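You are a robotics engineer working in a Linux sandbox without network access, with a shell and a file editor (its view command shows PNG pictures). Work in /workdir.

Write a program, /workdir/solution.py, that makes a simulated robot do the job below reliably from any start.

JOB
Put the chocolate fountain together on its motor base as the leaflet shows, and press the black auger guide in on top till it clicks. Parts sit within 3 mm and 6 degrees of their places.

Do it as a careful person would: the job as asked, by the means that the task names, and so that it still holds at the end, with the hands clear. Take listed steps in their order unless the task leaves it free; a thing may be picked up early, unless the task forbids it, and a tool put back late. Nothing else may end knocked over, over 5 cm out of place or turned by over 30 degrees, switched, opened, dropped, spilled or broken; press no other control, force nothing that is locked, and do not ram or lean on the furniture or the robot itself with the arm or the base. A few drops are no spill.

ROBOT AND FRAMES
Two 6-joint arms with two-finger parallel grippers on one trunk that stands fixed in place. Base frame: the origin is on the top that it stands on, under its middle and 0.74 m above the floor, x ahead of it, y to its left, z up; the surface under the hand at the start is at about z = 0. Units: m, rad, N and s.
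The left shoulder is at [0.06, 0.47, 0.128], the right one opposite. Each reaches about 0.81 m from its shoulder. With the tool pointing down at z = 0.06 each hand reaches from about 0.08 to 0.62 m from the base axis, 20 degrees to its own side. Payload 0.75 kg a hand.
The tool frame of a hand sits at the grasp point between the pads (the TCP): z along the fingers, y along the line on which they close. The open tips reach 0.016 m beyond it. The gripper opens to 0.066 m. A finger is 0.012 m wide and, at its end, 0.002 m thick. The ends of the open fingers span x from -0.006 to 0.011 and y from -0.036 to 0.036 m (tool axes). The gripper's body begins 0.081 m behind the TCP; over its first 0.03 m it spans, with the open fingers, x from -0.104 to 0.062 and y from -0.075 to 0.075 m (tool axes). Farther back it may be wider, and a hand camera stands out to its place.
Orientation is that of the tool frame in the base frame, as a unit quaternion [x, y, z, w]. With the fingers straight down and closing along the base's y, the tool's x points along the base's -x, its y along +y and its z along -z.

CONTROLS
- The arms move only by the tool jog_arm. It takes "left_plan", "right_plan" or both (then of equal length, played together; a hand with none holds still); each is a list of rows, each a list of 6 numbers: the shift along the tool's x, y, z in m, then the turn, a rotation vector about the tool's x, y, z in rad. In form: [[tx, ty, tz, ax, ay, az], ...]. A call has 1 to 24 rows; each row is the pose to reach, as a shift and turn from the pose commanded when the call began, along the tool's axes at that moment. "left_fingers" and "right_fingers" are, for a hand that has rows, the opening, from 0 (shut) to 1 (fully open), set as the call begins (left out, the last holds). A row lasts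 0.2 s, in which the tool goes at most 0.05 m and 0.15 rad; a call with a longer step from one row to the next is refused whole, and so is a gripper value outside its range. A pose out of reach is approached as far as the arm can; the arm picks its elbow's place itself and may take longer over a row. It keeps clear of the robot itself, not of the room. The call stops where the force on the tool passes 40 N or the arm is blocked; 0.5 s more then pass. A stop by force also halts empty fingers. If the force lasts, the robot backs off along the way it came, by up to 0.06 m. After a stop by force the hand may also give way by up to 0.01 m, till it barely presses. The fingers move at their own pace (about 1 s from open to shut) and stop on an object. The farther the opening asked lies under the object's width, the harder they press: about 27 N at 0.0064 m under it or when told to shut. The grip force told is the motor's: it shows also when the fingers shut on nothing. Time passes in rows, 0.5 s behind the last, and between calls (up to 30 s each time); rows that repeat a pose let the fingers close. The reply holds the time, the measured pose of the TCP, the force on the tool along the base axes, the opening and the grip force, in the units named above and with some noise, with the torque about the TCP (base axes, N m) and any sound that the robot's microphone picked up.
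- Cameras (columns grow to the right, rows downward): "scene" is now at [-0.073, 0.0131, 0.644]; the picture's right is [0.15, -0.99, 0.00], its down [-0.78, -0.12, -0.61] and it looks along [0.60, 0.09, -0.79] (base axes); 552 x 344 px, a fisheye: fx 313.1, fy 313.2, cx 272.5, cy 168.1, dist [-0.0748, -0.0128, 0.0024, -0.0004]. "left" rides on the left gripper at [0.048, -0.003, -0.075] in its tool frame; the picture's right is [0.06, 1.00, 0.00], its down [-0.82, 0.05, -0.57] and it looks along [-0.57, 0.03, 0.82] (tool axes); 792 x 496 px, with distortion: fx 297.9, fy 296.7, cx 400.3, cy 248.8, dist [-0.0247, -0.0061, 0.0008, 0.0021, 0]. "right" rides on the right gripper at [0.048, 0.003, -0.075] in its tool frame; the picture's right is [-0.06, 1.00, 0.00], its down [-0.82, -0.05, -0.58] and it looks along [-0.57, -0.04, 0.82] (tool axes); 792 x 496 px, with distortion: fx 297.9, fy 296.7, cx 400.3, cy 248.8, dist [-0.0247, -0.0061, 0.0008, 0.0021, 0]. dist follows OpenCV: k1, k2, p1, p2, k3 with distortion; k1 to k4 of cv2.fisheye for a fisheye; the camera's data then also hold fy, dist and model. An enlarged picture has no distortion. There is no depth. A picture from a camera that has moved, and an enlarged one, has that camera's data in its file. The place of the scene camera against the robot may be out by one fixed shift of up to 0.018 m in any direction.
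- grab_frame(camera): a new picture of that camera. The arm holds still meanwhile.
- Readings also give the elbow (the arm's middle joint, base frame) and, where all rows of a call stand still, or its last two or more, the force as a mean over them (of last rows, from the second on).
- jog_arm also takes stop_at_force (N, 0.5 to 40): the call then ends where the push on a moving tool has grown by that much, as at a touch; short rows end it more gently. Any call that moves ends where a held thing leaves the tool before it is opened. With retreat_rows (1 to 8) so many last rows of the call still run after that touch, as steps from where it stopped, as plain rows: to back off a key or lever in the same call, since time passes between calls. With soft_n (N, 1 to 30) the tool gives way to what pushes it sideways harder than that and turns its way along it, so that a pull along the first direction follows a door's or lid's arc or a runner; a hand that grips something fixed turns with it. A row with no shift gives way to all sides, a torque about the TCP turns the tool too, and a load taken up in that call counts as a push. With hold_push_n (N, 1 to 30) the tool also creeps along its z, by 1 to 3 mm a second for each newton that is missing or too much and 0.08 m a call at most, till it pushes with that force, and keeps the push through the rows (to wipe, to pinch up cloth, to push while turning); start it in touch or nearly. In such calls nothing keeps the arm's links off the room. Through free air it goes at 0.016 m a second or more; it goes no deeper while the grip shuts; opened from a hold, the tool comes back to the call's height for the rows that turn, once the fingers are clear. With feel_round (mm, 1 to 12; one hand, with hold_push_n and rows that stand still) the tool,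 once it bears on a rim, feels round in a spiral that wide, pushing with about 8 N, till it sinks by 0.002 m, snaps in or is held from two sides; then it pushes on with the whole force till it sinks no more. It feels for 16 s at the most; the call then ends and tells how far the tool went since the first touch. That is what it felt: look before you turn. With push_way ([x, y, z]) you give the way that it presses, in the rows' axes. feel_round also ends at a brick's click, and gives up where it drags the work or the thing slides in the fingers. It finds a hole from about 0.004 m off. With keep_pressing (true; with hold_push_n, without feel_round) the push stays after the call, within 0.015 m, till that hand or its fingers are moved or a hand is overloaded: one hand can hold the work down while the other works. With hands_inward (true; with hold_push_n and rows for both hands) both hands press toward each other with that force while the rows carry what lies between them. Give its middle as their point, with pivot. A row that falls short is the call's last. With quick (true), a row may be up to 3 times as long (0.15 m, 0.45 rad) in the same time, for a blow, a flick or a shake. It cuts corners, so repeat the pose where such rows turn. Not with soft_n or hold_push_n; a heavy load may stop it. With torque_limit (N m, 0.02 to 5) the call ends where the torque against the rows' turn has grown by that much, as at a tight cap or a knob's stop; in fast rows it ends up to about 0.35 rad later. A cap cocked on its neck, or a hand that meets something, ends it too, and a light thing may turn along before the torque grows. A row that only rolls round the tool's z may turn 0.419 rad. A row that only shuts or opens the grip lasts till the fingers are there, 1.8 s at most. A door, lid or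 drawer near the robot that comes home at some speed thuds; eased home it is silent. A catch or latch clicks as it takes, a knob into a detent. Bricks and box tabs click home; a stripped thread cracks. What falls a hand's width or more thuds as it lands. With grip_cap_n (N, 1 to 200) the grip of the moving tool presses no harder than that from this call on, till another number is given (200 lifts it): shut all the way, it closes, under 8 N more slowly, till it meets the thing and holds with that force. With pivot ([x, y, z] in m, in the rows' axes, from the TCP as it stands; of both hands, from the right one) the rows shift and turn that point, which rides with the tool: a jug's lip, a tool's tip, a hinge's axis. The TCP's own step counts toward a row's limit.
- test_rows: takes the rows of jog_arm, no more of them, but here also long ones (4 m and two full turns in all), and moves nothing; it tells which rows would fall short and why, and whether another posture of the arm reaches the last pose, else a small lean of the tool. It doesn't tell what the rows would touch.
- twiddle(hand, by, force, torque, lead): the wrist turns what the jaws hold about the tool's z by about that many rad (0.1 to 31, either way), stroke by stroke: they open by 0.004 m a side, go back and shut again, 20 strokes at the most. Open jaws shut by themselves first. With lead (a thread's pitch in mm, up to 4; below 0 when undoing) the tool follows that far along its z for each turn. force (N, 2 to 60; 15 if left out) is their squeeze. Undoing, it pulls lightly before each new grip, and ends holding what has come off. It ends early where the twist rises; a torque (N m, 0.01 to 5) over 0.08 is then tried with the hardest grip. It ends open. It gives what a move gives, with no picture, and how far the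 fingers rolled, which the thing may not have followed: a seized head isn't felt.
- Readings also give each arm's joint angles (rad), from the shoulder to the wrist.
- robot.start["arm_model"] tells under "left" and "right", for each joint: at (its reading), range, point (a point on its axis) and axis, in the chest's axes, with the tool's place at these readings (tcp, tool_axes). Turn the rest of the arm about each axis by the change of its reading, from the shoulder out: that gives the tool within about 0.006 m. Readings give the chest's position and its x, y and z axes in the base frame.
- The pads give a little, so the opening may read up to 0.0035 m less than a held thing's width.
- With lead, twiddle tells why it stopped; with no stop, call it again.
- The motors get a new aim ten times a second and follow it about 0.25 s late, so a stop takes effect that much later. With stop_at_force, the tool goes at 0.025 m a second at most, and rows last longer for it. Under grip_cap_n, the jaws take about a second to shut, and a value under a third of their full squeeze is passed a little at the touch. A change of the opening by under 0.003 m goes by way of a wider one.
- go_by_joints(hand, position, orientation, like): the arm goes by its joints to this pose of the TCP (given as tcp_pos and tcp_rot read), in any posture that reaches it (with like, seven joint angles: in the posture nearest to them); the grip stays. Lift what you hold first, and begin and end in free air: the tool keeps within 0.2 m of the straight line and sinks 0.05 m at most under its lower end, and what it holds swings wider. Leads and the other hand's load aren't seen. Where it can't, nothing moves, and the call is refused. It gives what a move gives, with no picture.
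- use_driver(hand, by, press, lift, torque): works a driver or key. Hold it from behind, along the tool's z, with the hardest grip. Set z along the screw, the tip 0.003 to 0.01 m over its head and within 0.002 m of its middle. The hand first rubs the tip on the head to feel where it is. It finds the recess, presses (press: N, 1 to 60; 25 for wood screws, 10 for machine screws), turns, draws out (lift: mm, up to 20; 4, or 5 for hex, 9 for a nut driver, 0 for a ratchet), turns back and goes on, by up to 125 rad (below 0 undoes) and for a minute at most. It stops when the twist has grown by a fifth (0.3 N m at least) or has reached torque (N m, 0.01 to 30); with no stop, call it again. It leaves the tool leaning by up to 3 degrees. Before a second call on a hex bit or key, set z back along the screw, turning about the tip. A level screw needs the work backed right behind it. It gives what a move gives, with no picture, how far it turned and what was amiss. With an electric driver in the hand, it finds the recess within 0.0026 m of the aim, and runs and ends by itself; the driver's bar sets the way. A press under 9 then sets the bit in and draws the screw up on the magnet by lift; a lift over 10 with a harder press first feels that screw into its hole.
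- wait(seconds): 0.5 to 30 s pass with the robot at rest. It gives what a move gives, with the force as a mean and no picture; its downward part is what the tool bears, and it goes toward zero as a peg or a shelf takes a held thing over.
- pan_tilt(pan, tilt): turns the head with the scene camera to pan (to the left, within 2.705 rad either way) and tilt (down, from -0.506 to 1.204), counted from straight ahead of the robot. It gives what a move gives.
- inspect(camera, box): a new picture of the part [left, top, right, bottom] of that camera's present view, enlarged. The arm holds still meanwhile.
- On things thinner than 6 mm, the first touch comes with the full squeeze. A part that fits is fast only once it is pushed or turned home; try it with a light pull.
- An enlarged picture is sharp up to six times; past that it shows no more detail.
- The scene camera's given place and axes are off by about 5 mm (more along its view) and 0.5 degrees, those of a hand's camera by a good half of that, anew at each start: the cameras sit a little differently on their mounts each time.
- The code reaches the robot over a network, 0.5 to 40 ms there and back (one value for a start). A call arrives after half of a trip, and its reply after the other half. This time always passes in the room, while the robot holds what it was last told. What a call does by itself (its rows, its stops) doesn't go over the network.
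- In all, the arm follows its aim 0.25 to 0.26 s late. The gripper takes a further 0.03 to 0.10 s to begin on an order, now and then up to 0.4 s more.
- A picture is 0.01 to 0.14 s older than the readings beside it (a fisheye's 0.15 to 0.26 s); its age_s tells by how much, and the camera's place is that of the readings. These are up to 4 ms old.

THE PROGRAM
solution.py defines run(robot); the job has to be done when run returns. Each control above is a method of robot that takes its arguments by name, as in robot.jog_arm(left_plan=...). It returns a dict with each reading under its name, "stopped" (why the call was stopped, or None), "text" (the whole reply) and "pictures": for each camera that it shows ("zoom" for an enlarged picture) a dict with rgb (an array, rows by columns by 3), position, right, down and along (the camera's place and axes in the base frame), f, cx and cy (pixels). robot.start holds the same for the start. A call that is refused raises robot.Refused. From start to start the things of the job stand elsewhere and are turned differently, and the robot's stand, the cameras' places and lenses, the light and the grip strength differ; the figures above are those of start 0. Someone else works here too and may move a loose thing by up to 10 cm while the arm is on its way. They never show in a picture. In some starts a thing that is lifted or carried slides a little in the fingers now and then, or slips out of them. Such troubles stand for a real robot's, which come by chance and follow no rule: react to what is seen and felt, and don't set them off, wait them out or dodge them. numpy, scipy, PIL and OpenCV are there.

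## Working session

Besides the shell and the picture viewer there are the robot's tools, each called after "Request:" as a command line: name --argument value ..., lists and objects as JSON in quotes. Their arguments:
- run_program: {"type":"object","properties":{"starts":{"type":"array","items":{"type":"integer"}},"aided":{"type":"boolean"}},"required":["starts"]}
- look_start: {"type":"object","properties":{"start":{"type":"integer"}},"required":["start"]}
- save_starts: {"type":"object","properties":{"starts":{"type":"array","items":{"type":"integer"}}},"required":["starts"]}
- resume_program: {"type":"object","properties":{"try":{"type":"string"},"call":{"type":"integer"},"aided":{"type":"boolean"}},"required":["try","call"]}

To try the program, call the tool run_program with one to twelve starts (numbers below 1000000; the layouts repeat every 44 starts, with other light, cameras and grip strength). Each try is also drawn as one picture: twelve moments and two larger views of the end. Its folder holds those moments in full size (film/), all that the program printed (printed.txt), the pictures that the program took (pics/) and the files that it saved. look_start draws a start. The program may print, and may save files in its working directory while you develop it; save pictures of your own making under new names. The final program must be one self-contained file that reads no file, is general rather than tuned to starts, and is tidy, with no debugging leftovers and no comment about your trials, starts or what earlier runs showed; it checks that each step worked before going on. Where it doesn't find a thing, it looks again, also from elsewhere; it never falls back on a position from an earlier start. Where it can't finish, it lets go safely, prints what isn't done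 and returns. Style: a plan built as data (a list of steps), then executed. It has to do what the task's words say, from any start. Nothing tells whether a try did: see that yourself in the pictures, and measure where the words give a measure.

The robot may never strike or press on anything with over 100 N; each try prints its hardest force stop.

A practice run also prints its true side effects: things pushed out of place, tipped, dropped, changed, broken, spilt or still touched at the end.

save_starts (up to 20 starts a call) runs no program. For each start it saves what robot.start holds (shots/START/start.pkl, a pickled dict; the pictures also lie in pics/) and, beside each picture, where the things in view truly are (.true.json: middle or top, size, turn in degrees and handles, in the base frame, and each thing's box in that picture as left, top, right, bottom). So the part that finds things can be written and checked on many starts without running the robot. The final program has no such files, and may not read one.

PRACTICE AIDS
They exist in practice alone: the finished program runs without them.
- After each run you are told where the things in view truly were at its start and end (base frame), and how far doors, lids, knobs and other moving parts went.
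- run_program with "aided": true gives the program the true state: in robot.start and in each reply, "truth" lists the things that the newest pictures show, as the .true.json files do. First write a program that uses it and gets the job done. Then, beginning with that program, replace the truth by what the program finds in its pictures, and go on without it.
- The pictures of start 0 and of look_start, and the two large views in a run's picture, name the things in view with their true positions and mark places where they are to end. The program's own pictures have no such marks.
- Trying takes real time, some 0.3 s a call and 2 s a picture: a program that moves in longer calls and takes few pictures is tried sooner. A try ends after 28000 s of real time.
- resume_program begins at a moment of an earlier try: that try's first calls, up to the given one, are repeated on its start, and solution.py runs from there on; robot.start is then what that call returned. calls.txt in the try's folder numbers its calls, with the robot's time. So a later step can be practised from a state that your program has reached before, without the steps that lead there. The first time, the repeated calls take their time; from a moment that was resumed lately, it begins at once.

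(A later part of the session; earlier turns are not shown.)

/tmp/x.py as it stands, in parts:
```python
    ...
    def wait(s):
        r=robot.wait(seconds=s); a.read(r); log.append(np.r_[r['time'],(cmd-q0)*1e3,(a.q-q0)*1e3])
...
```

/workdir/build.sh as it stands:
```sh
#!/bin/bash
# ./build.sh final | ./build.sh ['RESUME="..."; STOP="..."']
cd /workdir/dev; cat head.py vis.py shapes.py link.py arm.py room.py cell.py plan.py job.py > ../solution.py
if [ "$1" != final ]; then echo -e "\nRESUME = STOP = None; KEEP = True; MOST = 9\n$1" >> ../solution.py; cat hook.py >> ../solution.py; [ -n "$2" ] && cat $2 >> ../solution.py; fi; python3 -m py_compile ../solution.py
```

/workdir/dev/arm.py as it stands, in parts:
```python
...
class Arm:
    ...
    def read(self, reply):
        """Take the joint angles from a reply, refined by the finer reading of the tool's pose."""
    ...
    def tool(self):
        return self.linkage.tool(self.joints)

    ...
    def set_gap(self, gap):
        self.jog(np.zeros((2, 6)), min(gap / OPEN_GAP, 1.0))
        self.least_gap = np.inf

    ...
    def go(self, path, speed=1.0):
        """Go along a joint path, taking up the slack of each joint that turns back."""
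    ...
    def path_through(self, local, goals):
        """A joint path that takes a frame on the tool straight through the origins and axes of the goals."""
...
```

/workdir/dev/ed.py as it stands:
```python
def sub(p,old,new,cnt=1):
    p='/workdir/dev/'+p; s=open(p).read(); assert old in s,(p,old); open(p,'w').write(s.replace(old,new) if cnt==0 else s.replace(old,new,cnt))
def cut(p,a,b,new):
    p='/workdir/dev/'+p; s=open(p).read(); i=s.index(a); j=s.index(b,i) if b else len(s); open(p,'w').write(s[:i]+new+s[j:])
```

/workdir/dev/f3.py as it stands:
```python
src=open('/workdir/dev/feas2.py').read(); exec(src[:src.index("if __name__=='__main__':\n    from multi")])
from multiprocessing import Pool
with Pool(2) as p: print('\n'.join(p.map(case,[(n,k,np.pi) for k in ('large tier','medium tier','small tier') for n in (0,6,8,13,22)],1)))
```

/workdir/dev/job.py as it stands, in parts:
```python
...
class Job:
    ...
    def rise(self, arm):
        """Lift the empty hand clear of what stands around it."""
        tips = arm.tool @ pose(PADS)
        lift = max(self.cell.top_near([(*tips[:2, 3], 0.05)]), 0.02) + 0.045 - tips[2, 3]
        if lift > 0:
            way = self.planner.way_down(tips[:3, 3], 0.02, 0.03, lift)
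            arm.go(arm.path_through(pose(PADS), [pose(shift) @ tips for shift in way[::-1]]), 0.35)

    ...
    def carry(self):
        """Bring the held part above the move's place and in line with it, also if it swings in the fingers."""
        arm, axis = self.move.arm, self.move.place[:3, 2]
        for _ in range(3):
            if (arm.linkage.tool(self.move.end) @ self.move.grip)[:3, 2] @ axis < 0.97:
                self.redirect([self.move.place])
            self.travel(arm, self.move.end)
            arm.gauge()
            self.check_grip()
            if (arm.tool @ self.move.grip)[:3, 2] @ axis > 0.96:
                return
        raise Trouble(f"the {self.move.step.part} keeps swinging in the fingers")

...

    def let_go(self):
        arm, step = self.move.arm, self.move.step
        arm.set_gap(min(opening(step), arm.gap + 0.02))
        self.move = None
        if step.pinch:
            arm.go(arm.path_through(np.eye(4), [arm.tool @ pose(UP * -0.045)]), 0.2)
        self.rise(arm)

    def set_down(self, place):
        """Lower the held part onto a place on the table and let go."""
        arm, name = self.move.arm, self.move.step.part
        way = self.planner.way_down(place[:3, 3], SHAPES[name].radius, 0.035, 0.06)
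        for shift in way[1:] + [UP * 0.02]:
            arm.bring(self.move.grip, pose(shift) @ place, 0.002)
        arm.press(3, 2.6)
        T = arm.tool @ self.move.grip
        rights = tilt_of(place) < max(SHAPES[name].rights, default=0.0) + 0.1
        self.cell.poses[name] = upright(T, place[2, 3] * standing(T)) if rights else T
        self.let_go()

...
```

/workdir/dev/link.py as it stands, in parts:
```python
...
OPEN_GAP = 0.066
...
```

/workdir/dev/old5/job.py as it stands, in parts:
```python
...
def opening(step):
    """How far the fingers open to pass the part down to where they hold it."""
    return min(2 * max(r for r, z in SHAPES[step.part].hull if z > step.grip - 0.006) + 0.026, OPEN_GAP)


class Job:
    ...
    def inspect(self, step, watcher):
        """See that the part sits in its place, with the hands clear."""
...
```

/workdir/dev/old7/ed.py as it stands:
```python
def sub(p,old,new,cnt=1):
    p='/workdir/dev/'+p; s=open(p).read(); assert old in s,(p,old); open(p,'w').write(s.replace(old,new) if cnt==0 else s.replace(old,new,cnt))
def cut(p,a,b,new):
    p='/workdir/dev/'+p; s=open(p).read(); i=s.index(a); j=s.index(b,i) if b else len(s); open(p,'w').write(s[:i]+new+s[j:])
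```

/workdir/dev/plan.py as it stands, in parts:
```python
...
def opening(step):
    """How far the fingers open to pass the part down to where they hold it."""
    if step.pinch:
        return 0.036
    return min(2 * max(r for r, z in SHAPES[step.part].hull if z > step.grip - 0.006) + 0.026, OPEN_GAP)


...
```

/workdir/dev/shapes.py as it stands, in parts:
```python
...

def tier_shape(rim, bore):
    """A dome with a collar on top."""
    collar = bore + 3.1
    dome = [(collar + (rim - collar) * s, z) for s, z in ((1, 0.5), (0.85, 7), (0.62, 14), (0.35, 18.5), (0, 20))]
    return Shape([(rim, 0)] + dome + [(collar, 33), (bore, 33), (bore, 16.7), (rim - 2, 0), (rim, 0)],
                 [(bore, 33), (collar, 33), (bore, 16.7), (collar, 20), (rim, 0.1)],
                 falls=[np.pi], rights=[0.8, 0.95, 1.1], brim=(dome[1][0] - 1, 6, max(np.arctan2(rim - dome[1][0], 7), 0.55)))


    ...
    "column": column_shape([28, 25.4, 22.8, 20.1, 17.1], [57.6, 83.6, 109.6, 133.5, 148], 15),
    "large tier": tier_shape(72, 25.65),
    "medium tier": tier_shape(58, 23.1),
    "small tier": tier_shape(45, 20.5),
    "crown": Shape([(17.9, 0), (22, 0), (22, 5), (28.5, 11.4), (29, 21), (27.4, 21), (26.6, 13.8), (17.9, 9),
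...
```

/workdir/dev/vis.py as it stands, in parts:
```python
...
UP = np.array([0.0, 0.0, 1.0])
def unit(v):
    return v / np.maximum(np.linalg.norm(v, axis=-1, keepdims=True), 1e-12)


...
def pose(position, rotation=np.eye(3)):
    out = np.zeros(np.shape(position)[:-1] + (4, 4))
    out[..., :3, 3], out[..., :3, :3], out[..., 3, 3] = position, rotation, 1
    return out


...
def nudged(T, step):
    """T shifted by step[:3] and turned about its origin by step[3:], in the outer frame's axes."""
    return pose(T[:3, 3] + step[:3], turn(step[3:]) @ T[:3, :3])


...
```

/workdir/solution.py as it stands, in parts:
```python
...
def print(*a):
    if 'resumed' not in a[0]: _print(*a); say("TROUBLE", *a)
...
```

```bash
cd /workdir/dev; cat > e1.py <<'EOF'
exec(open('ed.py').read())
cut('job.py','    def let_go(self):','    def set_down','''    def let_go(self):
        """Open the fingers and leave. A pinched rim then rests on the lower finger, which is dipped to shed it."""
        arm, step = self.move.arm, self.move.step
        arm.set_gap(OPEN_GAP if step.pinch else min(opening(step), arm.gap + 0.02))
        self.move = None
        if step.pinch:
            ahead = unit(arm.tool[:3, 2] * (1, 1, 0))
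            dipped = nudged(arm.tool, np.r_[-0.05 * ahead, 0.8 * np.cross(UP, ahead)])
            arm.go(arm.path_through(np.eye(4), [dipped, pose(-0.035 * ahead) @ dipped]), 0.3)
        self.rise(arm)

''')
EOF
python3 e1.py; cd ..; grep -n "TROUBLE\|MOVED\|check_grip" runs/036_start50/dbg.txt | cut -c1-200 | tail -42; ./build.sh 'RESUME={50:"034_start50/state_292",21:"031_start21/state_411"}; MOST=1; STOP={50:"small tier",21:"crown"}[int(re.search(r"start(\d+)", __import__("os").getcwd())[1])]'
```

```text
30:c327 #125 check_grip medium tier score 0.81 n183 moved [1.8 0.7 1.6 20.8 3.7]
35:c334 #126 check_grip medium tier score 0.81 n174 moved [-0.4 1.1 1.3 0.3 3.7]
41:c339 MOVED medium tier [0.365, -0.173, 0.056] [0.324, -0.173, 0.057] tilt 59
43:c340 MOVED medium tier [0.324, -0.173, 0.057] [0.315, -0.157, 0.017] tilt 180
75:c375 #145 check_grip medium tier score 0.63 n169 moved [0.8 1.8 0.8 -10.4 -7.0]
80:c384 #146 check_grip medium tier score 0.74 n179 moved [1.5 0.3 1.0 0.3 -0.2]
86:c389 MOVED medium tier [0.364, -0.166, 0.057] [0.323, -0.156, 0.059] tilt 61
88:c390 MOVED medium tier [0.323, -0.156, 0.059] [0.323, -0.127, 0.017] tilt 180
117:c422 #164 check_grip medium tier score 0.67 n182 moved [-1.0 2.5 0.2 -26.9 -1.7]
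122:c429 #165 check_grip medium tier score 0.74 n190 moved [1.4 2.1 0.5 17.1 5.3]
129:c435 MOVED medium tier [0.359, -0.17, 0.056] [0.312, -0.161, 0.058] tilt 70
131:c436 MOVED medium tier [0.312, -0.161, 0.058] [0.314, -0.167, 0.017] tilt 180
161:c468 #183 check_grip medium tier score 0.59 n182 moved [-1.0 1.0 0.6 -11.7 -13.6]
166:c477 #184 check_grip medium tier score 0.74 n183 moved [0.9 0.1 0.7 1.9 4.6]
172:c482 MOVED medium tier [0.36, -0.175, 0.056] [0.322, -0.163, 0.055] tilt 55
174:c483 MOVED medium tier [0.322, -0.163, 0.055] [0.351, -0.117, 0.017] tilt 180
191:c498 TROUBLE Trouble: the medium tier is out of reach.
216:c523 MOVED medium tier [0.351, -0.117, 0.017] [0.349, -0.115, 0.019] tilt 175
219:c526 #214 check_grip medium tier score 0.69 n180 moved [-3.6 4.2 -1.2 -33.0 -38.3]
224:c533 #215 check_grip medium tier score 0.72 n189 moved [0.6 0.6 0.7 2.4 9.7]
230:c538 MOVED medium tier [0.364, -0.167, 0.056] [0.322, -0.158, 0.056] tilt 57
232:c539 MOVED medium tier [0.322, -0.158, 0.056] [0.348, -0.174, 0.017] tilt 180
257:c564 MOVED medium tier [0.348, -0.174, 0.017] [0.351, -0.173, 0.018] tilt 176
260:c567 #230 check_grip medium tier score 0.60 n167 moved [5.3 2.1 -0.6 -13.9 51.6]
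265:c574 #231 check_grip medium tier score 0.76 n199 moved [8.9 2.3 -1.4 -22.7 58.8]
271:c579 MOVED medium tier [0.362, -0.16, 0.055] [0.318, -0.142, 0.056] tilt 58
273:c580 MOVED medium tier [0.318, -0.142, 0.056] [0.312, -0.107, 0.017] tilt 180
300:c609 MOVED medium tier [0.312, -0.107, 0.017] [0.311, -0.106, 0.018] tilt 176
303:c612 #249 check_grip medium tier score 0.74 n171 moved [0.0 2.0 2.3 -35.4 -34.8]
308:c619 #250 check_grip medium tier score 0.75 n176 moved [0.7 0.4 0.8 -1.4 -0.1]
314:c624 MOVED medium tier [0.366, -0.153, 0.056] [0.325, -0.15, 0.057] tilt 62
316:c625 MOVED medium tier [0.325, -0.15, 0.057] [0.323, -0.155, 0.017] tilt 180
348:c660 #269 check_grip medium tier score 0.65 n180 moved [-1.6 2.9 -0.2 -35.1 -22.2]
353:c669 #270 check_grip medium tier score 0.72 n187 moved [0.9 0.6 0.3 -0.2 2.0]
360:c675 MOVED medium tier [0.359, -0.173, 0.056] [0.32, -0.161, 0.053] tilt 49
362:c676 MOVED medium tier [0.32, -0.161, 0.053] [0.333, -0.13, 0.017] tilt 180
379:c691 TROUBLE Trouble: the medium tier is out of reach.
408:c722 MOVED medium tier [0.333, -0.13, 0.017] [0.336, -0.13, 0.018] tilt 176
411:c725 #302 check_grip medium tier score 0.08 n179 moved [2.7 3.0 5.7 -28.9 60.7]
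412:c726 #303 check_grip medium tier score 0.30 n80 moved [14.6 50.4 54.8 -1474.9 458.3]
413:c726 TROUBLE Trouble: the medium tier doesn't show in the hand.
```

Request:
resume_program --try "034_start50" --call 292 --aided true

```text
start 50: the program ran to its end; ended at 480 s after 123 calls; force stops 0; side effects: none; picture: runs/037_start50/film.png
truly, at the start (base frame, m): fountain motor base middle [0.21, 0.09, 0.046], turned 107.0 degrees; fountain basin middle [0.344, 0.31, 0.021], turned -85.0 degrees; auger middle [0.132, 0.34, 0.083], turned -82.0 degrees; fountain column middle [0.04, 0.215, 0.074], turned 64.0 degrees; large tier middle [0.374, -0.194, 0.017], turned -3.0 degrees; medium tier middle [0.388, -0.035, 0.017], turned -97.0 degrees; small tier middle [0.042, -0.127, 0.017], turned 19.0 degrees; crown middle [0.212, -0.099, 0.011], turned -73.0 degrees; auger guide middle [0.186, 0.246, 0.017], turned -85.0 degrees; leaflet middle [0.567, 0.111, 0.133], turned -90.0 degrees; auger stand middle [0.132, 0.34, 0.015], turned -82.0 degrees; purple tea tin middle [0.295, -0.34, 0.03], turned -65.0 degrees; green tea tin middle [0.385, -0.34, 0.03], turned -92.0 degrees
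truly, at the end (base frame, m): fountain motor base middle [0.21, 0.09, 0.046], turned 107.0 degrees; fountain basin middle [0.21, 0.09, 0.083], turned -115.0 degrees; auger middle [0.21, 0.09, 0.145], turned -54.0 degrees; fountain column middle [0.211, 0.091, 0.14], turned 62.0 degrees; large tier middle [0.211, 0.091, 0.124], turned 71.0 degrees; medium tier middle [0.211, 0.091, 0.15], turned -125.0 degrees; small tier middle [0.042, -0.127, 0.017], turned 19.0 degrees; crown middle [0.212, -0.099, 0.011], turned -73.0 degrees; auger guide middle [0.186, 0.246, 0.017], turned -85.0 degrees; purple tea tin middle [0.295, -0.34, 0.03], turned -65.0 degrees; green tea tin middle [0.385, -0.34, 0.03], turned -92.0 degrees; red tea tin middle [0.295, -0.425, 0.03], turned -74.0 degrees; yellow tea tin middle [0.385, -0.425, 0.03], turned -101.0 degrees; auger stand middle [0.132, 0.34, 0.015], turned -82.0 degrees; blue tea tin middle [0.295, -0.51, 0.03], turned -83.0 degrees; tea scoop middle [0.195, -0.43, 0.009], turned -90.0 degrees
```

```bash
cd /workdir; grep -n "TROUBLE\|MOVED\|let_go\| move " runs/037_start50/dbg.txt | cut -c1-200 | tail -22
```

```text
17:c308 move medium tier 7.74 right [0.82 0.45 1.46 0.42 0.75 0.84] [1.38 0.19 2.23 -1.63 1.35 0.84] [0 0 78] lean 180
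41:c340 MOVED medium tier [0.364, -0.173, 0.048] [0.319, -0.173, 0.049] tilt 41
42:c341 MOVED medium tier [0.319, -0.173, 0.049] [0.31, -0.174, 0.017] tilt 0
43:c341   right let_go miss [1.0 -0.3 -2.9 -4.1 1.3] F [2.8 6.1 -1.2] gap [66.0]
60:c358 move medium tier 1.04 right [0.98 -0.10 2.25 -0.41 0.49 0.68] [1.28 0.43 0.89 0.12 1.28 -0.21] [0 0 60] lean 32
```

Request:
resume_program --try "031_start21" --call 411 --aided true

```text
start 21: the program ran to its end; ended at 723 s after 178 calls; force stops 0; side effects: none; picture: runs/038_start21/film.png
truly, at the start (base frame, m): fountain motor base middle [0.26, 0.076, 0.046], turned -87.0 degrees; fountain basin middle [0.339, 0.322, 0.021], turned -90.0 degrees; auger middle [0.158, 0.252, 0.083], turned -66.0 degrees; fountain column middle [0.104, 0.044, 0.074], turned 88.0 degrees; large tier middle [0.433, -0.262, 0.017], turned -8.0 degrees; medium tier middle [0.342, -0.084, 0.017], turned -102.0 degrees; small tier middle [0.278, -0.29, 0.017], turned 172.0 degrees; crown middle [-0.008, -0.124, 0.011], turned 8.0 degrees; auger guide middle [0.231, -0.074, 0.017], turned 165.0 degrees; leaflet middle [0.569, 0.06, 0.133], turned -90.0 degrees; purple tea tin middle [0.295, -0.39, 0.03], turned -65.0 degrees; green tea tin middle [0.385, -0.39, 0.03], turned -92.0 degrees; auger stand middle [0.158, 0.252, 0.015], turned -66.0 degrees; red tea tin middle [0.295, -0.475, 0.03], turned -74.0 degrees; yellow tea tin middle [0.385, -0.475, 0.03], turned -101.0 degrees; tea scoop middle [0.195, -0.48, 0.009], turned -90.0 degrees
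truly, at the end (base frame, m): fountain motor base middle [0.26, 0.077, 0.046], turned -87.0 degrees; fountain basin middle [0.261, 0.077, 0.083], turned -133.0 degrees; fountain column middle [0.261, 0.077, 0.14], turned 103.0 degrees; large tier middle [0.262, 0.077, 0.124], turned 36.0 degrees; medium tier middle [0.261, 0.077, 0.15], turned -73.0 degrees; small tier middle [0.265, -0.233, 0.017], turned -104.0 degrees; crown middle [-0.008, -0.124, 0.011], turned 8.0 degrees; auger guide middle [0.282, -0.064, 0.017], turned 145.0 degrees; purple tea tin middle [0.295, -0.39, 0.03], turned -65.0 degrees; green tea tin middle [0.385, -0.39, 0.03], turned -92.0 degrees; red tea tin middle [0.295, -0.475, 0.03], turned -74.0 degrees; yellow tea tin middle [0.385, -0.475, 0.03], turned -101.0 degrees; auger stand middle [0.154, 0.251, 0.015], turned -66.0 degrees; tea scoop middle [0.195, -0.48, 0.009], turned -90.0 degrees; blue tea tin middle [0.295, -0.56, 0.03], turned -83.0 degrees; black tea tin middle [0.385, -0.56, 0.03], turned -110.0 degrees
Trouble: the small tier is out of reach.
```

```bash
cd /workdir; grep -n "TROUBLE\|MOVED\|let_go\| move \|pads at\|press" runs/038_start21/dbg.txt | cut -c1-200 | tail -52
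```

```text
18:c427 move small tier 7.01 right [1.52 0.22 1.57 -0.54 1.48 0.29] [0.36 0.51 1.81 1.01 1.99 -0.90] [0 0 137] lean -180
28:c441 MOVED small tier [0.221, -0.093, 0.017] [0.223, -0.091, 0.024] tilt 168
33:c445   pads at [39.8 9.2 5.3] up -0.982
38:c452   pads at [39.5 8.8 4.0] up 0.242
40:c455   aim_at press moved [0.1 -0.0 0.1] F [-3.3 -1.3 4.9] [-2.0 0.1 -0.3] dt 0.8
41:c455   press (3, 2.6)  F [-2.0 0.1 -0.3] gap [1.6] z 88.4
43:c457 MOVED small tier [0.276, -0.228, 0.026] [0.267, -0.223, 0.017] tilt 180
44:c458   right let_go miss [1.0 2.3 1.7 -3.7 -6.5] F [-7.2 -1.5 0.4] gap [66.0]
54:c464 move small tier 7.05 right [1.28 0.14 1.90 -0.49 1.40 0.63] [0.36 0.51 1.81 1.01 1.99 -0.90] [0 0 78] lean -180
64:c478 MOVED small tier [0.267, -0.223, 0.017] [0.267, -0.225, 0.025] tilt 168
69:c482   pads at [-40.7 0.7 6.7] up -0.980
74:c489   pads at [-40.2 0.5 6.1] up 0.253
76:c492   aim_at press moved [0.0 0.0 0.1] F [-5.1 -3.0 6.2] [-0.9 0.6 -1.7] dt 0.8
77:c492   press (3, 2.6)  F [-0.9 0.6 -1.7] gap [3.2] z 87.3
79:c495   right let_go miss [2.3 2.5 -0.1 -4.7 -4.9] F [-7.8 -0.9 0.5] gap [66.0]
93:c508 move small tier 7.14 right [1.44 0.10 1.96 -0.52 1.34 0.57] [0.36 0.51 1.81 1.01 1.99 -0.90] [0 0 78] lean -180
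103:c522 MOVED small tier [0.23, -0.194, 0.017] [0.229, -0.196, 0.024] tilt 169
108:c526   pads at [34.1 22.9 5.3] up -0.983
113:c533   pads at [34.1 22.4 5.4] up 0.254
115:c536   aim_at press moved [0.2 0.3 0.1] F [-2.2 -1.8 4.4] [4.4 1.8 -3.7] dt 0.8
116:c536   press (3, 2.6)  F [4.4 1.8 -3.7] gap [2.9] z 87.7
118:c538 MOVED small tier [0.253, -0.219, 0.019] [0.252, -0.218, 0.017] tilt 180
119:c539   right let_go miss [2.5 1.9 -0.1 -1.4 5.1] F [-6.5 -1.4 0.9] gap [66.0]
129:c545 move small tier 7.02 right [1.32 0.15 1.89 -0.47 1.42 0.67] [0.36 0.51 1.81 1.01 1.99 -0.90] [0 0 78] lean 180
139:c559 MOVED small tier [0.252, -0.218, 0.017] [0.254, -0.216, 0.023] tilt 169
144:c563   pads at [-37.9 15.6 5.5] up -0.980
149:c570   pads at [-37.6 15.5 4.6] up 0.257
151:c573   aim_at press moved [-0.0 -0.0 -0.1] F [-4.3 -1.0 6.5] [-2.3 -0.8 1.8] dt 0.7
152:c573   press (3, 2.6)  F [-2.3 -0.8 1.8] gap [1.6] z 88.1
154:c575 MOVED small tier [0.275, -0.238, 0.026] [0.265, -0.233, 0.017] tilt 180
155:c576   right let_go miss [0.0 0.7 0.1 0.3 1.6] F [-7.0 -1.1 -0.1] gap [66.0]
169:c589 TROUBLE Trouble: the small tier is out of reach.
```

```bash
cd /workdir/dev; cat > e1.py <<'EOF'
exec(open('ed.py').read())
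sub('shapes.py',"def tier_shape(rim, bore):","def tier_shape(rim, bore, brim):")
sub('shapes.py',"brim=(dome[1][0] - 1, 6, max(np.arctan2(rim - dome[1][0], 7), 0.55)))","brim=brim)")
sub('shapes.py','''(collar, 20), (rim, 0.1)],
                 falls=[np.pi], rights=[0.8, 0.95, 1.1], brim=brim)''','''(collar, 20), (rim, 0.1)],
                 falls=[np.pi], rights=[0.8, 0.95, 1.1], brim=brim)''')
sub('shapes.py',"tier_shape(72, 25.65)","tier_shape(72, 25.65, (64.5, 6, 0.75))")
sub('shapes.py',"tier_shape(58, 23.1)","tier_shape(58, 23.1, (52.2, 6, 0.6))")
sub('shapes.py',"tier_shape(45, 20.5)","tier_shape(45, 20.5, (37, 12, 0.62))")
sub('plan.py',"return 0.036","return 0.03")
sub('job.py',"            if (arm.linkage.tool(self.move.end) @ self.move.grip)[:3, 2] @ axis < 0.97:",
"            if self.move.step.pinch or (arm.linkage.tool(self.move.end) @ self.move.grip)[:3, 2] @ axis < 0.97:")
EOF
python3 e1.py; cd ..; ./build.sh; (cd dev; python3 f3.py);  ./build.sh 'RESUME={50:"034_start50/state_292",21:"031_start21/state_411"}; MOST=1; STOP={50:"small tier",21:"crown"}[int(re.search(r"start(\d+)", __import__("os").getcwd())[1])]'
```

```text
 0 large tier  3.14 at [ 0.38 -0.23] d391 t4 det R7.0/-180>63 dir L0.9/+40 1s
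 6 large tier  3.14 at [ 0.39 -0.2 ] d337 t4 det R7.1/-180>54 dir L0.7/+24 3s
 8 large tier  3.14 at [ 0.34 -0.26] d518 t4 det L6.7/-180>46 dir L0.9/+0 1s
13 large tier  3.14 at [ 0.42 -0.17] d352 t4 det L7.2/-180>54 dir R1.8/+40 0s
22 large tier  3.14 at [ 0.4  -0.28] d421 t2 det R6.3/-180>54 dir L0.5/+40 0s
 0 medium tier 3.14 at [0.5  0.05] d227 t4 det R6.9/-180>54 dir L1.2/+40 1s
 6 medium tier 3.14 at [0.35 0.01] d159 t2 det R7.5/-180>63 dir R0.8/+32 0s
 8 medium tier 3.14 at [ 0.38 -0.07] d405 t4 det L6.6/-180>54 dir L0.3/-8 1s
13 medium tier 3.14 at [0.54 0.06] d298 t4 det L6.9/-180>63 dir L0.8/+32 1s
22 medium tier 3.14 at [ 0.4  -0.03] d173 t3 det R6.6/-180>63 dir L0.2/+16 1s
 0 small tier  3.14 at [ 0.13 -0.21] d398 t4 det L7.4/-180>63 dir L0.4/+32 1s
 6 small tier  3.14 at [ 0.05 -0.13] d270 t4 det L8.5/-180>63 dir L0.1/+16 1s
 8 small tier  3.14 at [ 0.21 -0.08] d295 t4 det R7.3/-180>63 dir L1.0/+24 1s
13 small tier  3.14 at [ 0.   -0.22] d429 t4 det R7.4/-180>63 dir L0.6/+32 1s
22 small tier  3.14 at [ 0.11 -0.22] d423 t4 det R7.0/-180>63 dir L0.2/+32 1s
```

Request:
resume_program --try "031_start21" --call 411 --aided true

```text
start 21: the program ran to its end; ended at 732 s after 190 calls; force stops 0; side effects: none; picture: runs/039_start21/film.png
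truly, at the start (base frame, m): fountain motor base middle [0.26, 0.076, 0.046], turned -87.0 degrees; fountain basin middle [0.339, 0.322, 0.021], turned -90.0 degrees; auger middle [0.158, 0.252, 0.083], turned -66.0 degrees; fountain column middle [0.104, 0.044, 0.074], turned 88.0 degrees; large tier middle [0.433, -0.262, 0.017], turned -8.0 degrees; medium tier middle [0.342, -0.084, 0.017], turned -102.0 degrees; small tier middle [0.278, -0.29, 0.017], turned 172.0 degrees; crown middle [-0.008, -0.124, 0.011], turned 8.0 degrees; auger guide middle [0.231, -0.074, 0.017], turned 165.0 degrees; leaflet middle [0.569, 0.06, 0.133], turned -90.0 degrees; purple tea tin middle [0.295, -0.39, 0.03], turned -65.0 degrees; green tea tin middle [0.385, -0.39, 0.03], turned -92.0 degrees; auger stand middle [0.158, 0.252, 0.015], turned -66.0 degrees; red tea tin middle [0.295, -0.475, 0.03], turned -74.0 degrees; yellow tea tin middle [0.385, -0.475, 0.03], turned -101.0 degrees; tea scoop middle [0.195, -0.48, 0.009], turned -90.0 degrees
truly, at the end (base frame, m): fountain motor base middle [0.26, 0.077, 0.046], turned -87.0 degrees; fountain basin middle [0.261, 0.077, 0.083], turned -133.0 degrees; fountain column middle [0.261, 0.077, 0.14], turned 103.0 degrees; large tier middle [0.262, 0.077, 0.124], turned 36.0 degrees; medium tier middle [0.261, 0.077, 0.15], turned -73.0 degrees; small tier middle [0.217, -0.205, 0.017], turned -155.0 degrees; crown middle [-0.008, -0.124, 0.011], turned 8.0 degrees; auger guide middle [0.282, -0.064, 0.017], turned 145.0 degrees; purple tea tin middle [0.295, -0.39, 0.03], turned -65.0 degrees; green tea tin middle [0.385, -0.39, 0.03], turned -92.0 degrees; red tea tin middle [0.295, -0.475, 0.03], turned -74.0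 degrees; yellow tea tin middle [0.385, -0.475, 0.03], turned -101.0 degrees; auger stand middle [0.154, 0.251, 0.015], turned -66.0 degrees; tea scoop middle [0.195, -0.48, 0.009], turned -90.0 degrees; blue tea tin middle [0.295, -0.56, 0.03], turned -83.0 degrees; black tea tin middle [0.385, -0.56, 0.03], turned -110.0 degrees
Trouble: the small tier is out of reach.
```

```bash
cd /workdir; grep -n "TROUBLE\|MOVED\|let_go\| move \|pads at\|press\|bring\|fingers" runs/039_start21/dbg.txt | cut -c1-200 | head -44
```

```text
3:c414   fingers right 0.066 gap [65.5]
18:c427 move small tier 7.17 right [1.54 0.22 1.63 -0.61 1.44 0.31] [0.38 0.47 1.83 0.98 1.94 -0.89] [0 0 137] lean -180
23:c434   fingers right 0.030 gap [29.5]
24:c435   right bring miss [0.4 -0.2 -1.1 -2.7 -2.5] F [0.7 1.1 2.5] gap [29.5]
28:c441   fingers right 0.000 gap [4.2]
31:c444   pads at [36.4 7.8 12.4] up -1.000
36:c453   pads at [36.0 7.6 11.4] up 0.439
37:c454   right bring miss [0.2 -0.5 0.8 1.0 0.9] F [-4.4 -1.4 2.2] gap [4.0]
38:c456   aim_at press moved [0.0 0.0 0.2] F [-4.8 -2.9 2.7] [-2.5 -1.2 -0.4] dt 0.7
39:c456   press (3, 2.6)  F [-2.5 -1.2 -0.4] gap [4.0] z 81.8
40:c457   fingers right 0.066 gap [65.8]
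41:c458 MOVED small tier [0.261, -0.219, 0.039] [0.286, -0.235, 0.041] tilt 42
42:c459 MOVED small tier [0.286, -0.235, 0.041] [0.326, -0.261, 0.042] tilt 45
43:c459   right let_go miss [1.1 1.6 -0.9 -1.1 -3.1] F [-6.4 -2.2 -0.3] gap [65.8]
44:c460 MOVED small tier [0.326, -0.261, 0.042] [0.342, -0.246, 0.017] tilt 180
58:c472 move small tier 6.97 right [0.35 0.37 1.57 0.43 1.60 -0.77] [1.60 0.39 1.97 -1.06 1.83 0.90] [0 0 79] lean -180
63:c479   fingers right 0.030 gap [29.7]
64:c480   right bring miss [-0.0 -0.3 -0.8 0.4 4.8] F [0.5 1.3 2.6] gap [29.7]
68:c486   fingers right 0.000 gap [4.0]
71:c489   pads at [-32.5 -17.6 12.3] up -0.999
76:c496   pads at [-32.1 -17.0 11.5] up 0.439
77:c497   right bring miss [-1.8 -1.3 0.2 -0.6 -0.8] F [-0.6 -1.7 2.2] gap [4.0]
80:c501   aim_at press moved [0.2 0.2 -0.7] F [0.2 -4.4 2.6] [-0.4 2.3 -3.4] dt 0.7
81:c501   press (3, 2.6)  F [-0.4 2.3 -3.4] gap [4.0] z 80.4
82:c502   fingers right 0.066 gap [66.0]
83:c503 MOVED small tier [0.224, -0.194, 0.039] [0.199, -0.177, 0.041] tilt 41
84:c504 MOVED small tier [0.199, -0.177, 0.041] [0.159, -0.154, 0.041] tilt 42
85:c504   right let_go miss [0.6 1.9 -0.3 6.6 0.1] F [0.3 -6.8 0.3] gap [66.0]
86:c505 MOVED small tier [0.159, -0.154, 0.041] [0.202, -0.207, 0.017] tilt 180
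100:c518 move small tier 7.30 right [1.47 0.19 1.89 -0.47 1.49 0.82] [0.38 0.47 1.82 0.98 1.94 -0.89] [0 0 78] lean 180
105:c526   fingers right 0.030 gap [30.0]
106:c527   right bring miss [-1.4 -0.2 -1.9 2.3 -0.1] F [-0.7 0.9 2.0] gap [30.0]
110:c533 MOVED small tier [0.202, -0.207, 0.017] [0.201, -0.21, 0.019] tilt 174
111:c533   fingers right 0.000 gap [3.0]
114:c536   pads at [24.8 28.6 11.3] up -0.996
120:c544   pads at [25.8 29.0 8.6] up 0.285
121:c545   right bring miss [-1.3 -0.4 0.5 1.1 0.7] F [-5.4 -2.4 1.9] gap [1.1]
122:c547   aim_at press moved [-0.0 0.0 -0.1] F [-7.1 -3.4 7.7] [0.0 0.6 -0.8] dt 0.7
123:c547   press (3, 2.6)  F [0.0 0.6 -0.8] gap [1.1] z 85.6
124:c548   fingers right 0.066 gap [65.8]
125:c550   right let_go miss [2.9 0.8 -1.2 5.3 -2.3] F [-7.1 -1.8 0.3] gap [66.0]
135:c556 move small tier 7.21 right [1.26 0.27 1.77 -0.44 1.56 0.85] [0.38 0.47 1.82 0.98 1.94 -0.89] [0 0 78] lean -180
140:c564   fingers right 0.030 gap [30.0]
141:c565   right bring miss [-1.9 -0.5 -0.7 -3.3 6.1] F [-0.4 0.4 2.8] gap [30.0]
```

```bash
cd /workdir; cat > exp.py <<'EOF'
import numpy as np, cv2
from scipy.spatial.transform import Rotation as Rot
def run(robot):
    r=robot.wait(seconds=0.5); n=[0]
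    R=Rot.from_quat(r['right_tcp_rot']).as_matrix(); print(np.round(R,2), r['right_tcp_pos'])
    s=np.sign(R[2,1])   # +y is up if s>0
    def pic(tag):
        a=robot.inspect(camera='right',box=[200,100,600,400]); b=robot.inspect(camera='scene',box=[340,110,490,260]); c=robot.grab_frame(camera='left')
        ims=[cv2.resize(x,(int(x.shape[1]*400/x.shape[0]),400)) for x in (a['pictures']['zoom']['rgb'],b['pictures']['zoom']['rgb'])]
        cv2.imwrite(f'e{n[0]}.png',np.hstack(ims)[...,::-1]); n[0]+=1
        for t in b.get('truth',[]):
            if t['name']=='small tier': print(tag,t['centre'],t['tilt'])
    def jog(d,rot,k,**o):
        rows=[list(np.r_[d,rot]*(i+1)/k) for i in range(k)]; r=robot.jog_arm(right_plan=rows+[rows[-1]],**o); print(r['right_tcp_pos'],r['right_finger_gap'],r['stopped'])
    pic('start')
    jog([0,0,0],[0,0,0],2,right_fingers=1.0); pic('open')
    jog([0,0,-0.025],[s*0.4,0,0],6); pic('dip1')
    jog([0,s*-0.01,-0.023],[s*0.4,0,0],6); pic('dip2')
    jog([0,s*-0.025,-0.025],[0,0,0],6); pic('back')
EOF
cp exp.py solution.py
```

```text
(no output)
```

Request:
resume_program --try "039_start21" --call 456 --aided true

```text
start 21: the program ran to its end; ended at 531 s after 20 calls; force stops 0; side effects: cf small is still touched; picture: runs/040_start21/film.png
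truly, at the start (base frame, m): fountain motor base middle [0.26, 0.076, 0.046], turned -87.0 degrees; fountain basin middle [0.339, 0.322, 0.021], turned -90.0 degrees; auger middle [0.158, 0.252, 0.083], turned -66.0 degrees; fountain column middle [0.104, 0.044, 0.074], turned 88.0 degrees; large tier middle [0.433, -0.262, 0.017], turned -8.0 degrees; medium tier middle [0.342, -0.084, 0.017], turned -102.0 degrees; small tier middle [0.278, -0.29, 0.017], turned 172.0 degrees; crown middle [-0.008, -0.124, 0.011], turned 8.0 degrees; auger guide middle [0.231, -0.074, 0.017], turned 165.0 degrees; leaflet middle [0.569, 0.06, 0.133], turned -90.0 degrees; purple tea tin middle [0.295, -0.39, 0.03], turned -65.0 degrees; green tea tin middle [0.385, -0.39, 0.03], turned -92.0 degrees; auger stand middle [0.158, 0.252, 0.015], turned -66.0 degrees; red tea tin middle [0.295, -0.475, 0.03], turned -74.0 degrees; yellow tea tin middle [0.385, -0.475, 0.03], turned -101.0 degrees; tea scoop middle [0.195, -0.48, 0.009], turned -90.0 degrees
truly, at the end (base frame, m): fountain motor base middle [0.26, 0.077, 0.046], turned -87.0 degrees; fountain basin middle [0.261, 0.077, 0.083], turned -133.0 degrees; fountain column middle [0.261, 0.077, 0.14], turned 103.0 degrees; large tier middle [0.262, 0.077, 0.124], turned 36.0 degrees; medium tier middle [0.261, 0.077, 0.15], turned -73.0 degrees; small tier middle [0.332, -0.258, 0.045], turned -96.0 degrees; crown middle [-0.008, -0.124, 0.011], turned 8.0 degrees; auger guide middle [0.282, -0.064, 0.017], turned 145.0 degrees; green tea tin middle [0.385, -0.39, 0.03], turned -92.0 degrees; purple tea tin middle [0.295, -0.39, 0.03], turned -65.0 degrees; yellow tea tin middle [0.385, -0.475, 0.03], turned -101.0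 degrees; red tea tin middle [0.295, -0.475, 0.03], turned -74.0 degrees; tea scoop middle [0.195, -0.48, 0.009], turned -90.0 degrees; black tea tin middle [0.385, -0.56, 0.03], turned -110.0 degrees; blue tea tin middle [0.295, -0.56, 0.03], turned -83.0 degrees; auger stand middle [0.154, 0.251, 0.015], turned -66.0 degrees
[[-0.48 -0.1  -0.87]
 [-0.88  0.02  0.48]
 [-0.03  0.99 -0.1 ]] [0.2727, -0.2256, 0.0862]
start [0.242, -0.208, 0.05] 63
[0.2727, -0.2254, 0.0869] 0.0658 None
open [0.26, -0.219, 0.039] 37
[0.2935, -0.2382, 0.0856] 0.0658 None
dip1 [0.278, -0.231, 0.042] 42
[0.3193, -0.2507, 0.0906] 0.0658 None
dip2 [0.303, -0.243, 0.044] 49
[0.3442, -0.2672, 0.0971] 0.0658 None
back [0.332, -0.258, 0.045] 57
```

```bash
cd /workdir/runs/040_start21; python3 -c "
import cv2,numpy as np
ims=[cv2.imread(f'e{i}.png') for i in (0,1,3,4)]
im=np.vstack([np.hstack(ims[:2]),np.hstack(ims[2:])]); cv2.imwrite('/tmp/m.png',cv2.resize(im,None,fx=0.9,fy=0.9,interpolation=cv2.INTER_AREA))"
```

```text
(no output)
```

View /tmp/m.png

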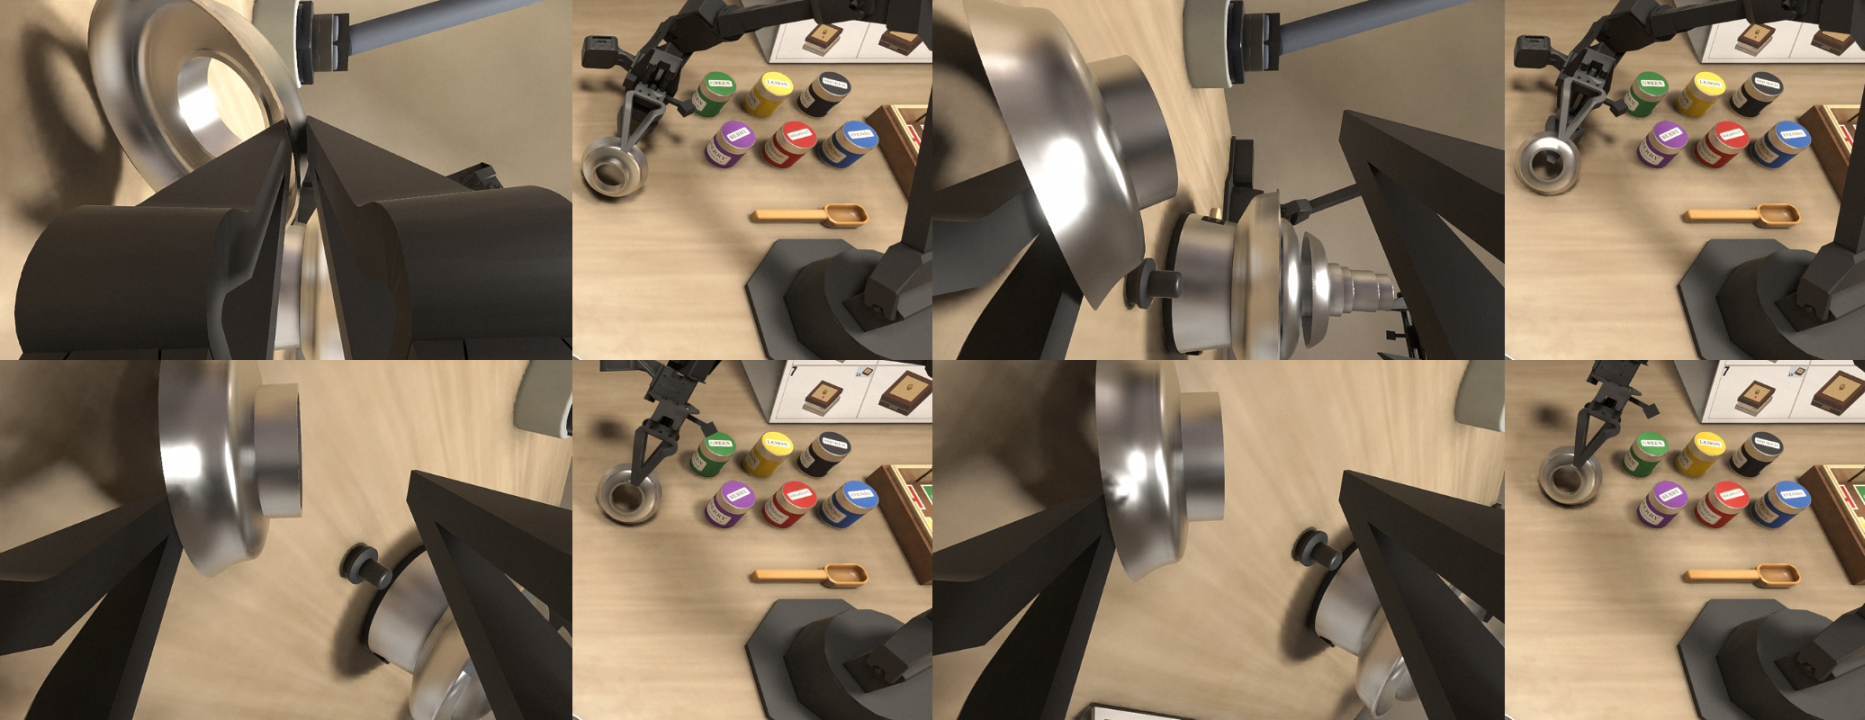

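```bash
cd /workdir; python3 - <<'EOF'
s=open('exp.py').read()
i=s.index("    pic('start')")
s=s[:i]+'''    def tr(tag):
        b=robot.inspect(camera='scene',box=[340,110,490,260])
        for t in b.get('truth',[]):
            if t['name']=='small tier': print(tag,t['centre'],t['tilt'])
    jog([0,0,0],[0,0,0],2,right_fingers=1.0); tr('open')
    for k in range(5):
        jog([0,0,0],[s*0.29,0,0],5,pivot=[0,-s*0.033,0.012]); tr('dip%d'%k)
    jog([0,s*-0.02,0],[0,0,0],3); tr('back')
    jog([0,s*-0.02,0],[0,0,0],3); tr('back')
    jog([0,0,-0.05],[0,0,0],4); tr('up')
'''
open('solution.py','w').write(s)
EOF
```

```text
(no output)
```

Request:
resume_program --try "039_start21" --call 456 --aided true

```text
start 21: the program ran to its end; ended at 537 s after 19 calls; force stops 0; side effects: none; picture: runs/041_start21/film.png
truly, at the start (base frame, m): fountain motor base middle [0.26, 0.076, 0.046], turned -87.0 degrees; fountain basin middle [0.339, 0.322, 0.021], turned -90.0 degrees; auger middle [0.158, 0.252, 0.083], turned -66.0 degrees; fountain column middle [0.104, 0.044, 0.074], turned 88.0 degrees; large tier middle [0.433, -0.262, 0.017], turned -8.0 degrees; medium tier middle [0.342, -0.084, 0.017], turned -102.0 degrees; small tier middle [0.278, -0.29, 0.017], turned 172.0 degrees; crown middle [-0.008, -0.124, 0.011], turned 8.0 degrees; auger guide middle [0.231, -0.074, 0.017], turned 165.0 degrees; leaflet middle [0.569, 0.06, 0.133], turned -90.0 degrees; purple tea tin middle [0.295, -0.39, 0.03], turned -65.0 degrees; green tea tin middle [0.385, -0.39, 0.03], turned -92.0 degrees; auger stand middle [0.158, 0.252, 0.015], turned -66.0 degrees; red tea tin middle [0.295, -0.475, 0.03], turned -74.0 degrees; yellow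 tea tin middle [0.385, -0.475, 0.03], turned -101.0 degrees; tea scoop middle [0.195, -0.48, 0.009], turned -90.0 degrees
truly, at the end (base frame, m): fountain motor base middle [0.26, 0.077, 0.046], turned -87.0 degrees; fountain basin middle [0.261, 0.077, 0.083], turned -133.0 degrees; fountain column middle [0.261, 0.077, 0.14], turned 103.0 degrees; large tier middle [0.262, 0.077, 0.124], turned 36.0 degrees; medium tier middle [0.261, 0.077, 0.15], turned -73.0 degrees; small tier middle [0.231, -0.212, 0.017], turned -165.0 degrees; crown middle [-0.008, -0.124, 0.011], turned 8.0 degrees; auger guide middle [0.282, -0.064, 0.017], turned 145.0 degrees; purple tea tin middle [0.295, -0.39, 0.03], turned -65.0 degrees; green tea tin middle [0.385, -0.39, 0.03], turned -92.0 degrees; red tea tin middle [0.295, -0.475, 0.03], turned -74.0 degrees; tea scoop middle [0.195, -0.48, 0.009], turned -90.0 degrees; yellow tea tin middle [0.385, -0.475, 0.03], turned -101.0 degrees; auger stand middle [0.154, 0.251, 0.015], turned -66.0 degrees; blue tea tin middle [0.295, -0.56, 0.03], turned -83.0 degrees; black tea tin middle [0.385, -0.56, 0.03], turned -110.0 degrees
[[-0.48 -0.1  -0.87]
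 [-0.88  0.02  0.48]
 [-0.03  0.99 -0.1 ]] [0.2727, -0.2256, 0.0862]
[0.2728, -0.2255, 0.0869] 0.0658 None
open [0.261, -0.219, 0.039] 37
[0.2678, -0.2212, 0.086] 0.0658 None
dip0 [0.261, -0.219, 0.042] 45
[0.2584, -0.2164, 0.0853] 0.0658 None
dip1 [0.257, -0.217, 0.045] 54
[0.2514, -0.2127, 0.0803] 0.0657 None
dip2 [0.252, -0.215, 0.046] 60
[0.2448, -0.2085, 0.0744] 0.0657 None
dip3 [0.247, -0.212, 0.046] 67
[0.2397, -0.206, 0.0658] 0.0658 None
dip4 [0.225, -0.199, 0.029] 128
[0.2532, -0.2142, 0.0658] 0.0658 None
back [0.239, -0.208, 0.029] 128
[0.2691, -0.2268, 0.0661] 0.0658 None
back [0.255, -0.22, 0.029] 128
[0.2686, -0.2282, 0.1091] 0.0657 None
up [0.231, -0.212, 0.017] 180
```

```bash
cd /workdir; python3 - <<'EOF'
s=open('exp.py').read()
i=s.index("    pic('start')")
s=s[:i]+'''    def tr(tag):
        b=robot.inspect(camera='scene',box=[340,110,490,260])
        for t in b.get('truth',[]):
            if t['name']=='small tier': print(tag,t['centre'],t['tilt'])
    jog([0,0,-0.045],[0,0,0],4,right_fingers=1.0); pic('open')
    jog([0,0,-0.025],[s*0.4,0,0],6); tr('dip1')
    jog([0,s*-0.01,-0.023],[s*0.4,0,0],6); tr('dip2')
    jog([0,s*-0.025,-0.025],[0,0,0],6); tr('back')
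'''
open('solution.py','w').write(s)
EOF
```

```text
(no output)
```

Request:
resume_program --try "039_start21" --call 456 --aided true

```text
start 21: the program ran to its end; ended at 530 s after 11 calls; force stops 0; side effects: cf small is still touched; picture: runs/042_start21/film.png
truly, at the start (base frame, m): fountain motor base middle [0.26, 0.076, 0.046], turned -87.0 degrees; fountain basin middle [0.339, 0.322, 0.021], turned -90.0 degrees; auger middle [0.158, 0.252, 0.083], turned -66.0 degrees; fountain column middle [0.104, 0.044, 0.074], turned 88.0 degrees; large tier middle [0.433, -0.262, 0.017], turned -8.0 degrees; medium tier middle [0.342, -0.084, 0.017], turned -102.0 degrees; small tier middle [0.278, -0.29, 0.017], turned 172.0 degrees; crown middle [-0.008, -0.124, 0.011], turned 8.0 degrees; auger guide middle [0.231, -0.074, 0.017], turned 165.0 degrees; leaflet middle [0.569, 0.06, 0.133], turned -90.0 degrees; purple tea tin middle [0.295, -0.39, 0.03], turned -65.0 degrees; green tea tin middle [0.385, -0.39, 0.03], turned -92.0 degrees; auger stand middle [0.158, 0.252, 0.015], turned -66.0 degrees; red tea tin middle [0.295, -0.475, 0.03], turned -74.0 degrees; yellow tea tin middle [0.385, -0.475, 0.03], turned -101.0 degrees; tea scoop middle [0.195, -0.48, 0.009], turned -90.0 degrees
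truly, at the end (base frame, m): fountain motor base middle [0.26, 0.077, 0.046], turned -87.0 degrees; fountain basin middle [0.261, 0.077, 0.083], turned -133.0 degrees; fountain column middle [0.261, 0.077, 0.14], turned 103.0 degrees; large tier middle [0.262, 0.077, 0.124], turned 36.0 degrees; medium tier middle [0.261, 0.077, 0.15], turned -73.0 degrees; small tier middle [0.374, -0.281, 0.046], turned -98.0 degrees; crown middle [-0.008, -0.124, 0.011], turned 8.0 degrees; auger guide middle [0.282, -0.064, 0.017], turned 145.0 degrees; green tea tin middle [0.385, -0.39, 0.03], turned -92.0 degrees; purple tea tin middle [0.295, -0.39, 0.03], turned -65.0 degrees; yellow tea tin middle [0.385, -0.475, 0.03], turned -101.0 degrees; red tea tin middle [0.295, -0.475, 0.03], turned -74.0 degrees; black tea tin middle [0.385, -0.56, 0.03], turned -110.0 degrees; tea scoop middle [0.195, -0.48, 0.009], turned -90.0 degrees; blue tea tin middle [0.295, -0.56, 0.03], turned -83.0 degrees; auger stand middle [0.154, 0.251, 0.015], turned -66.0 degrees
[[-0.48 -0.1  -0.87]
 [-0.88  0.02  0.48]
 [-0.03  0.99 -0.1 ]] [0.2727, -0.2256, 0.0862]
[0.3111, -0.2468, 0.0935] 0.0658 None
open [0.276, -0.228, 0.041] 42
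[0.3326, -0.2598, 0.0887] 0.0658 None
dip1 [0.302, -0.246, 0.04] 40
[0.358, -0.2731, 0.0935] 0.0658 None
dip2 [0.344, -0.264, 0.045] 52
[0.3836, -0.2893, 0.1009] 0.0658 None
back [0.374, -0.281, 0.046] 62
```

```bash
cd /workdir; python3 - <<'EOF'
s=open('exp.py').read()
i=s.index("    pic('start')")
s=s[:i]+'''    def tr(tag):
        b=robot.inspect(camera='scene',box=[340,110,490,260])
        for t in b.get('truth',[]):
            if t['name']=='small tier': print(tag,t['centre'],t['tilt'])
    jog([0,0,-0.035],[0,0,0],4,right_fingers=1.0); tr('open')
    a=0.1
    for k in range(4):
        jog([0,-s*0.012*np.sin(a),-0.012*np.cos(a)],[s*0.33,0,0],5,pivot=[0,-s*0.033,-0.008]); tr('dip%d'%k); a+=0.33
    robot.inspect(camera='right',box=[250,150,400,300])
    jog([0,s*-0.02,0],[0,0,0],3); tr('back')
    jog([0,s*-0.02,0],[0,0,0],3); tr('back')
    jog([0,0,-0.05],[0,0,0],4); tr('up')
'''
open('solution.py','w').write(s)
EOF
```

```text
(no output)
```

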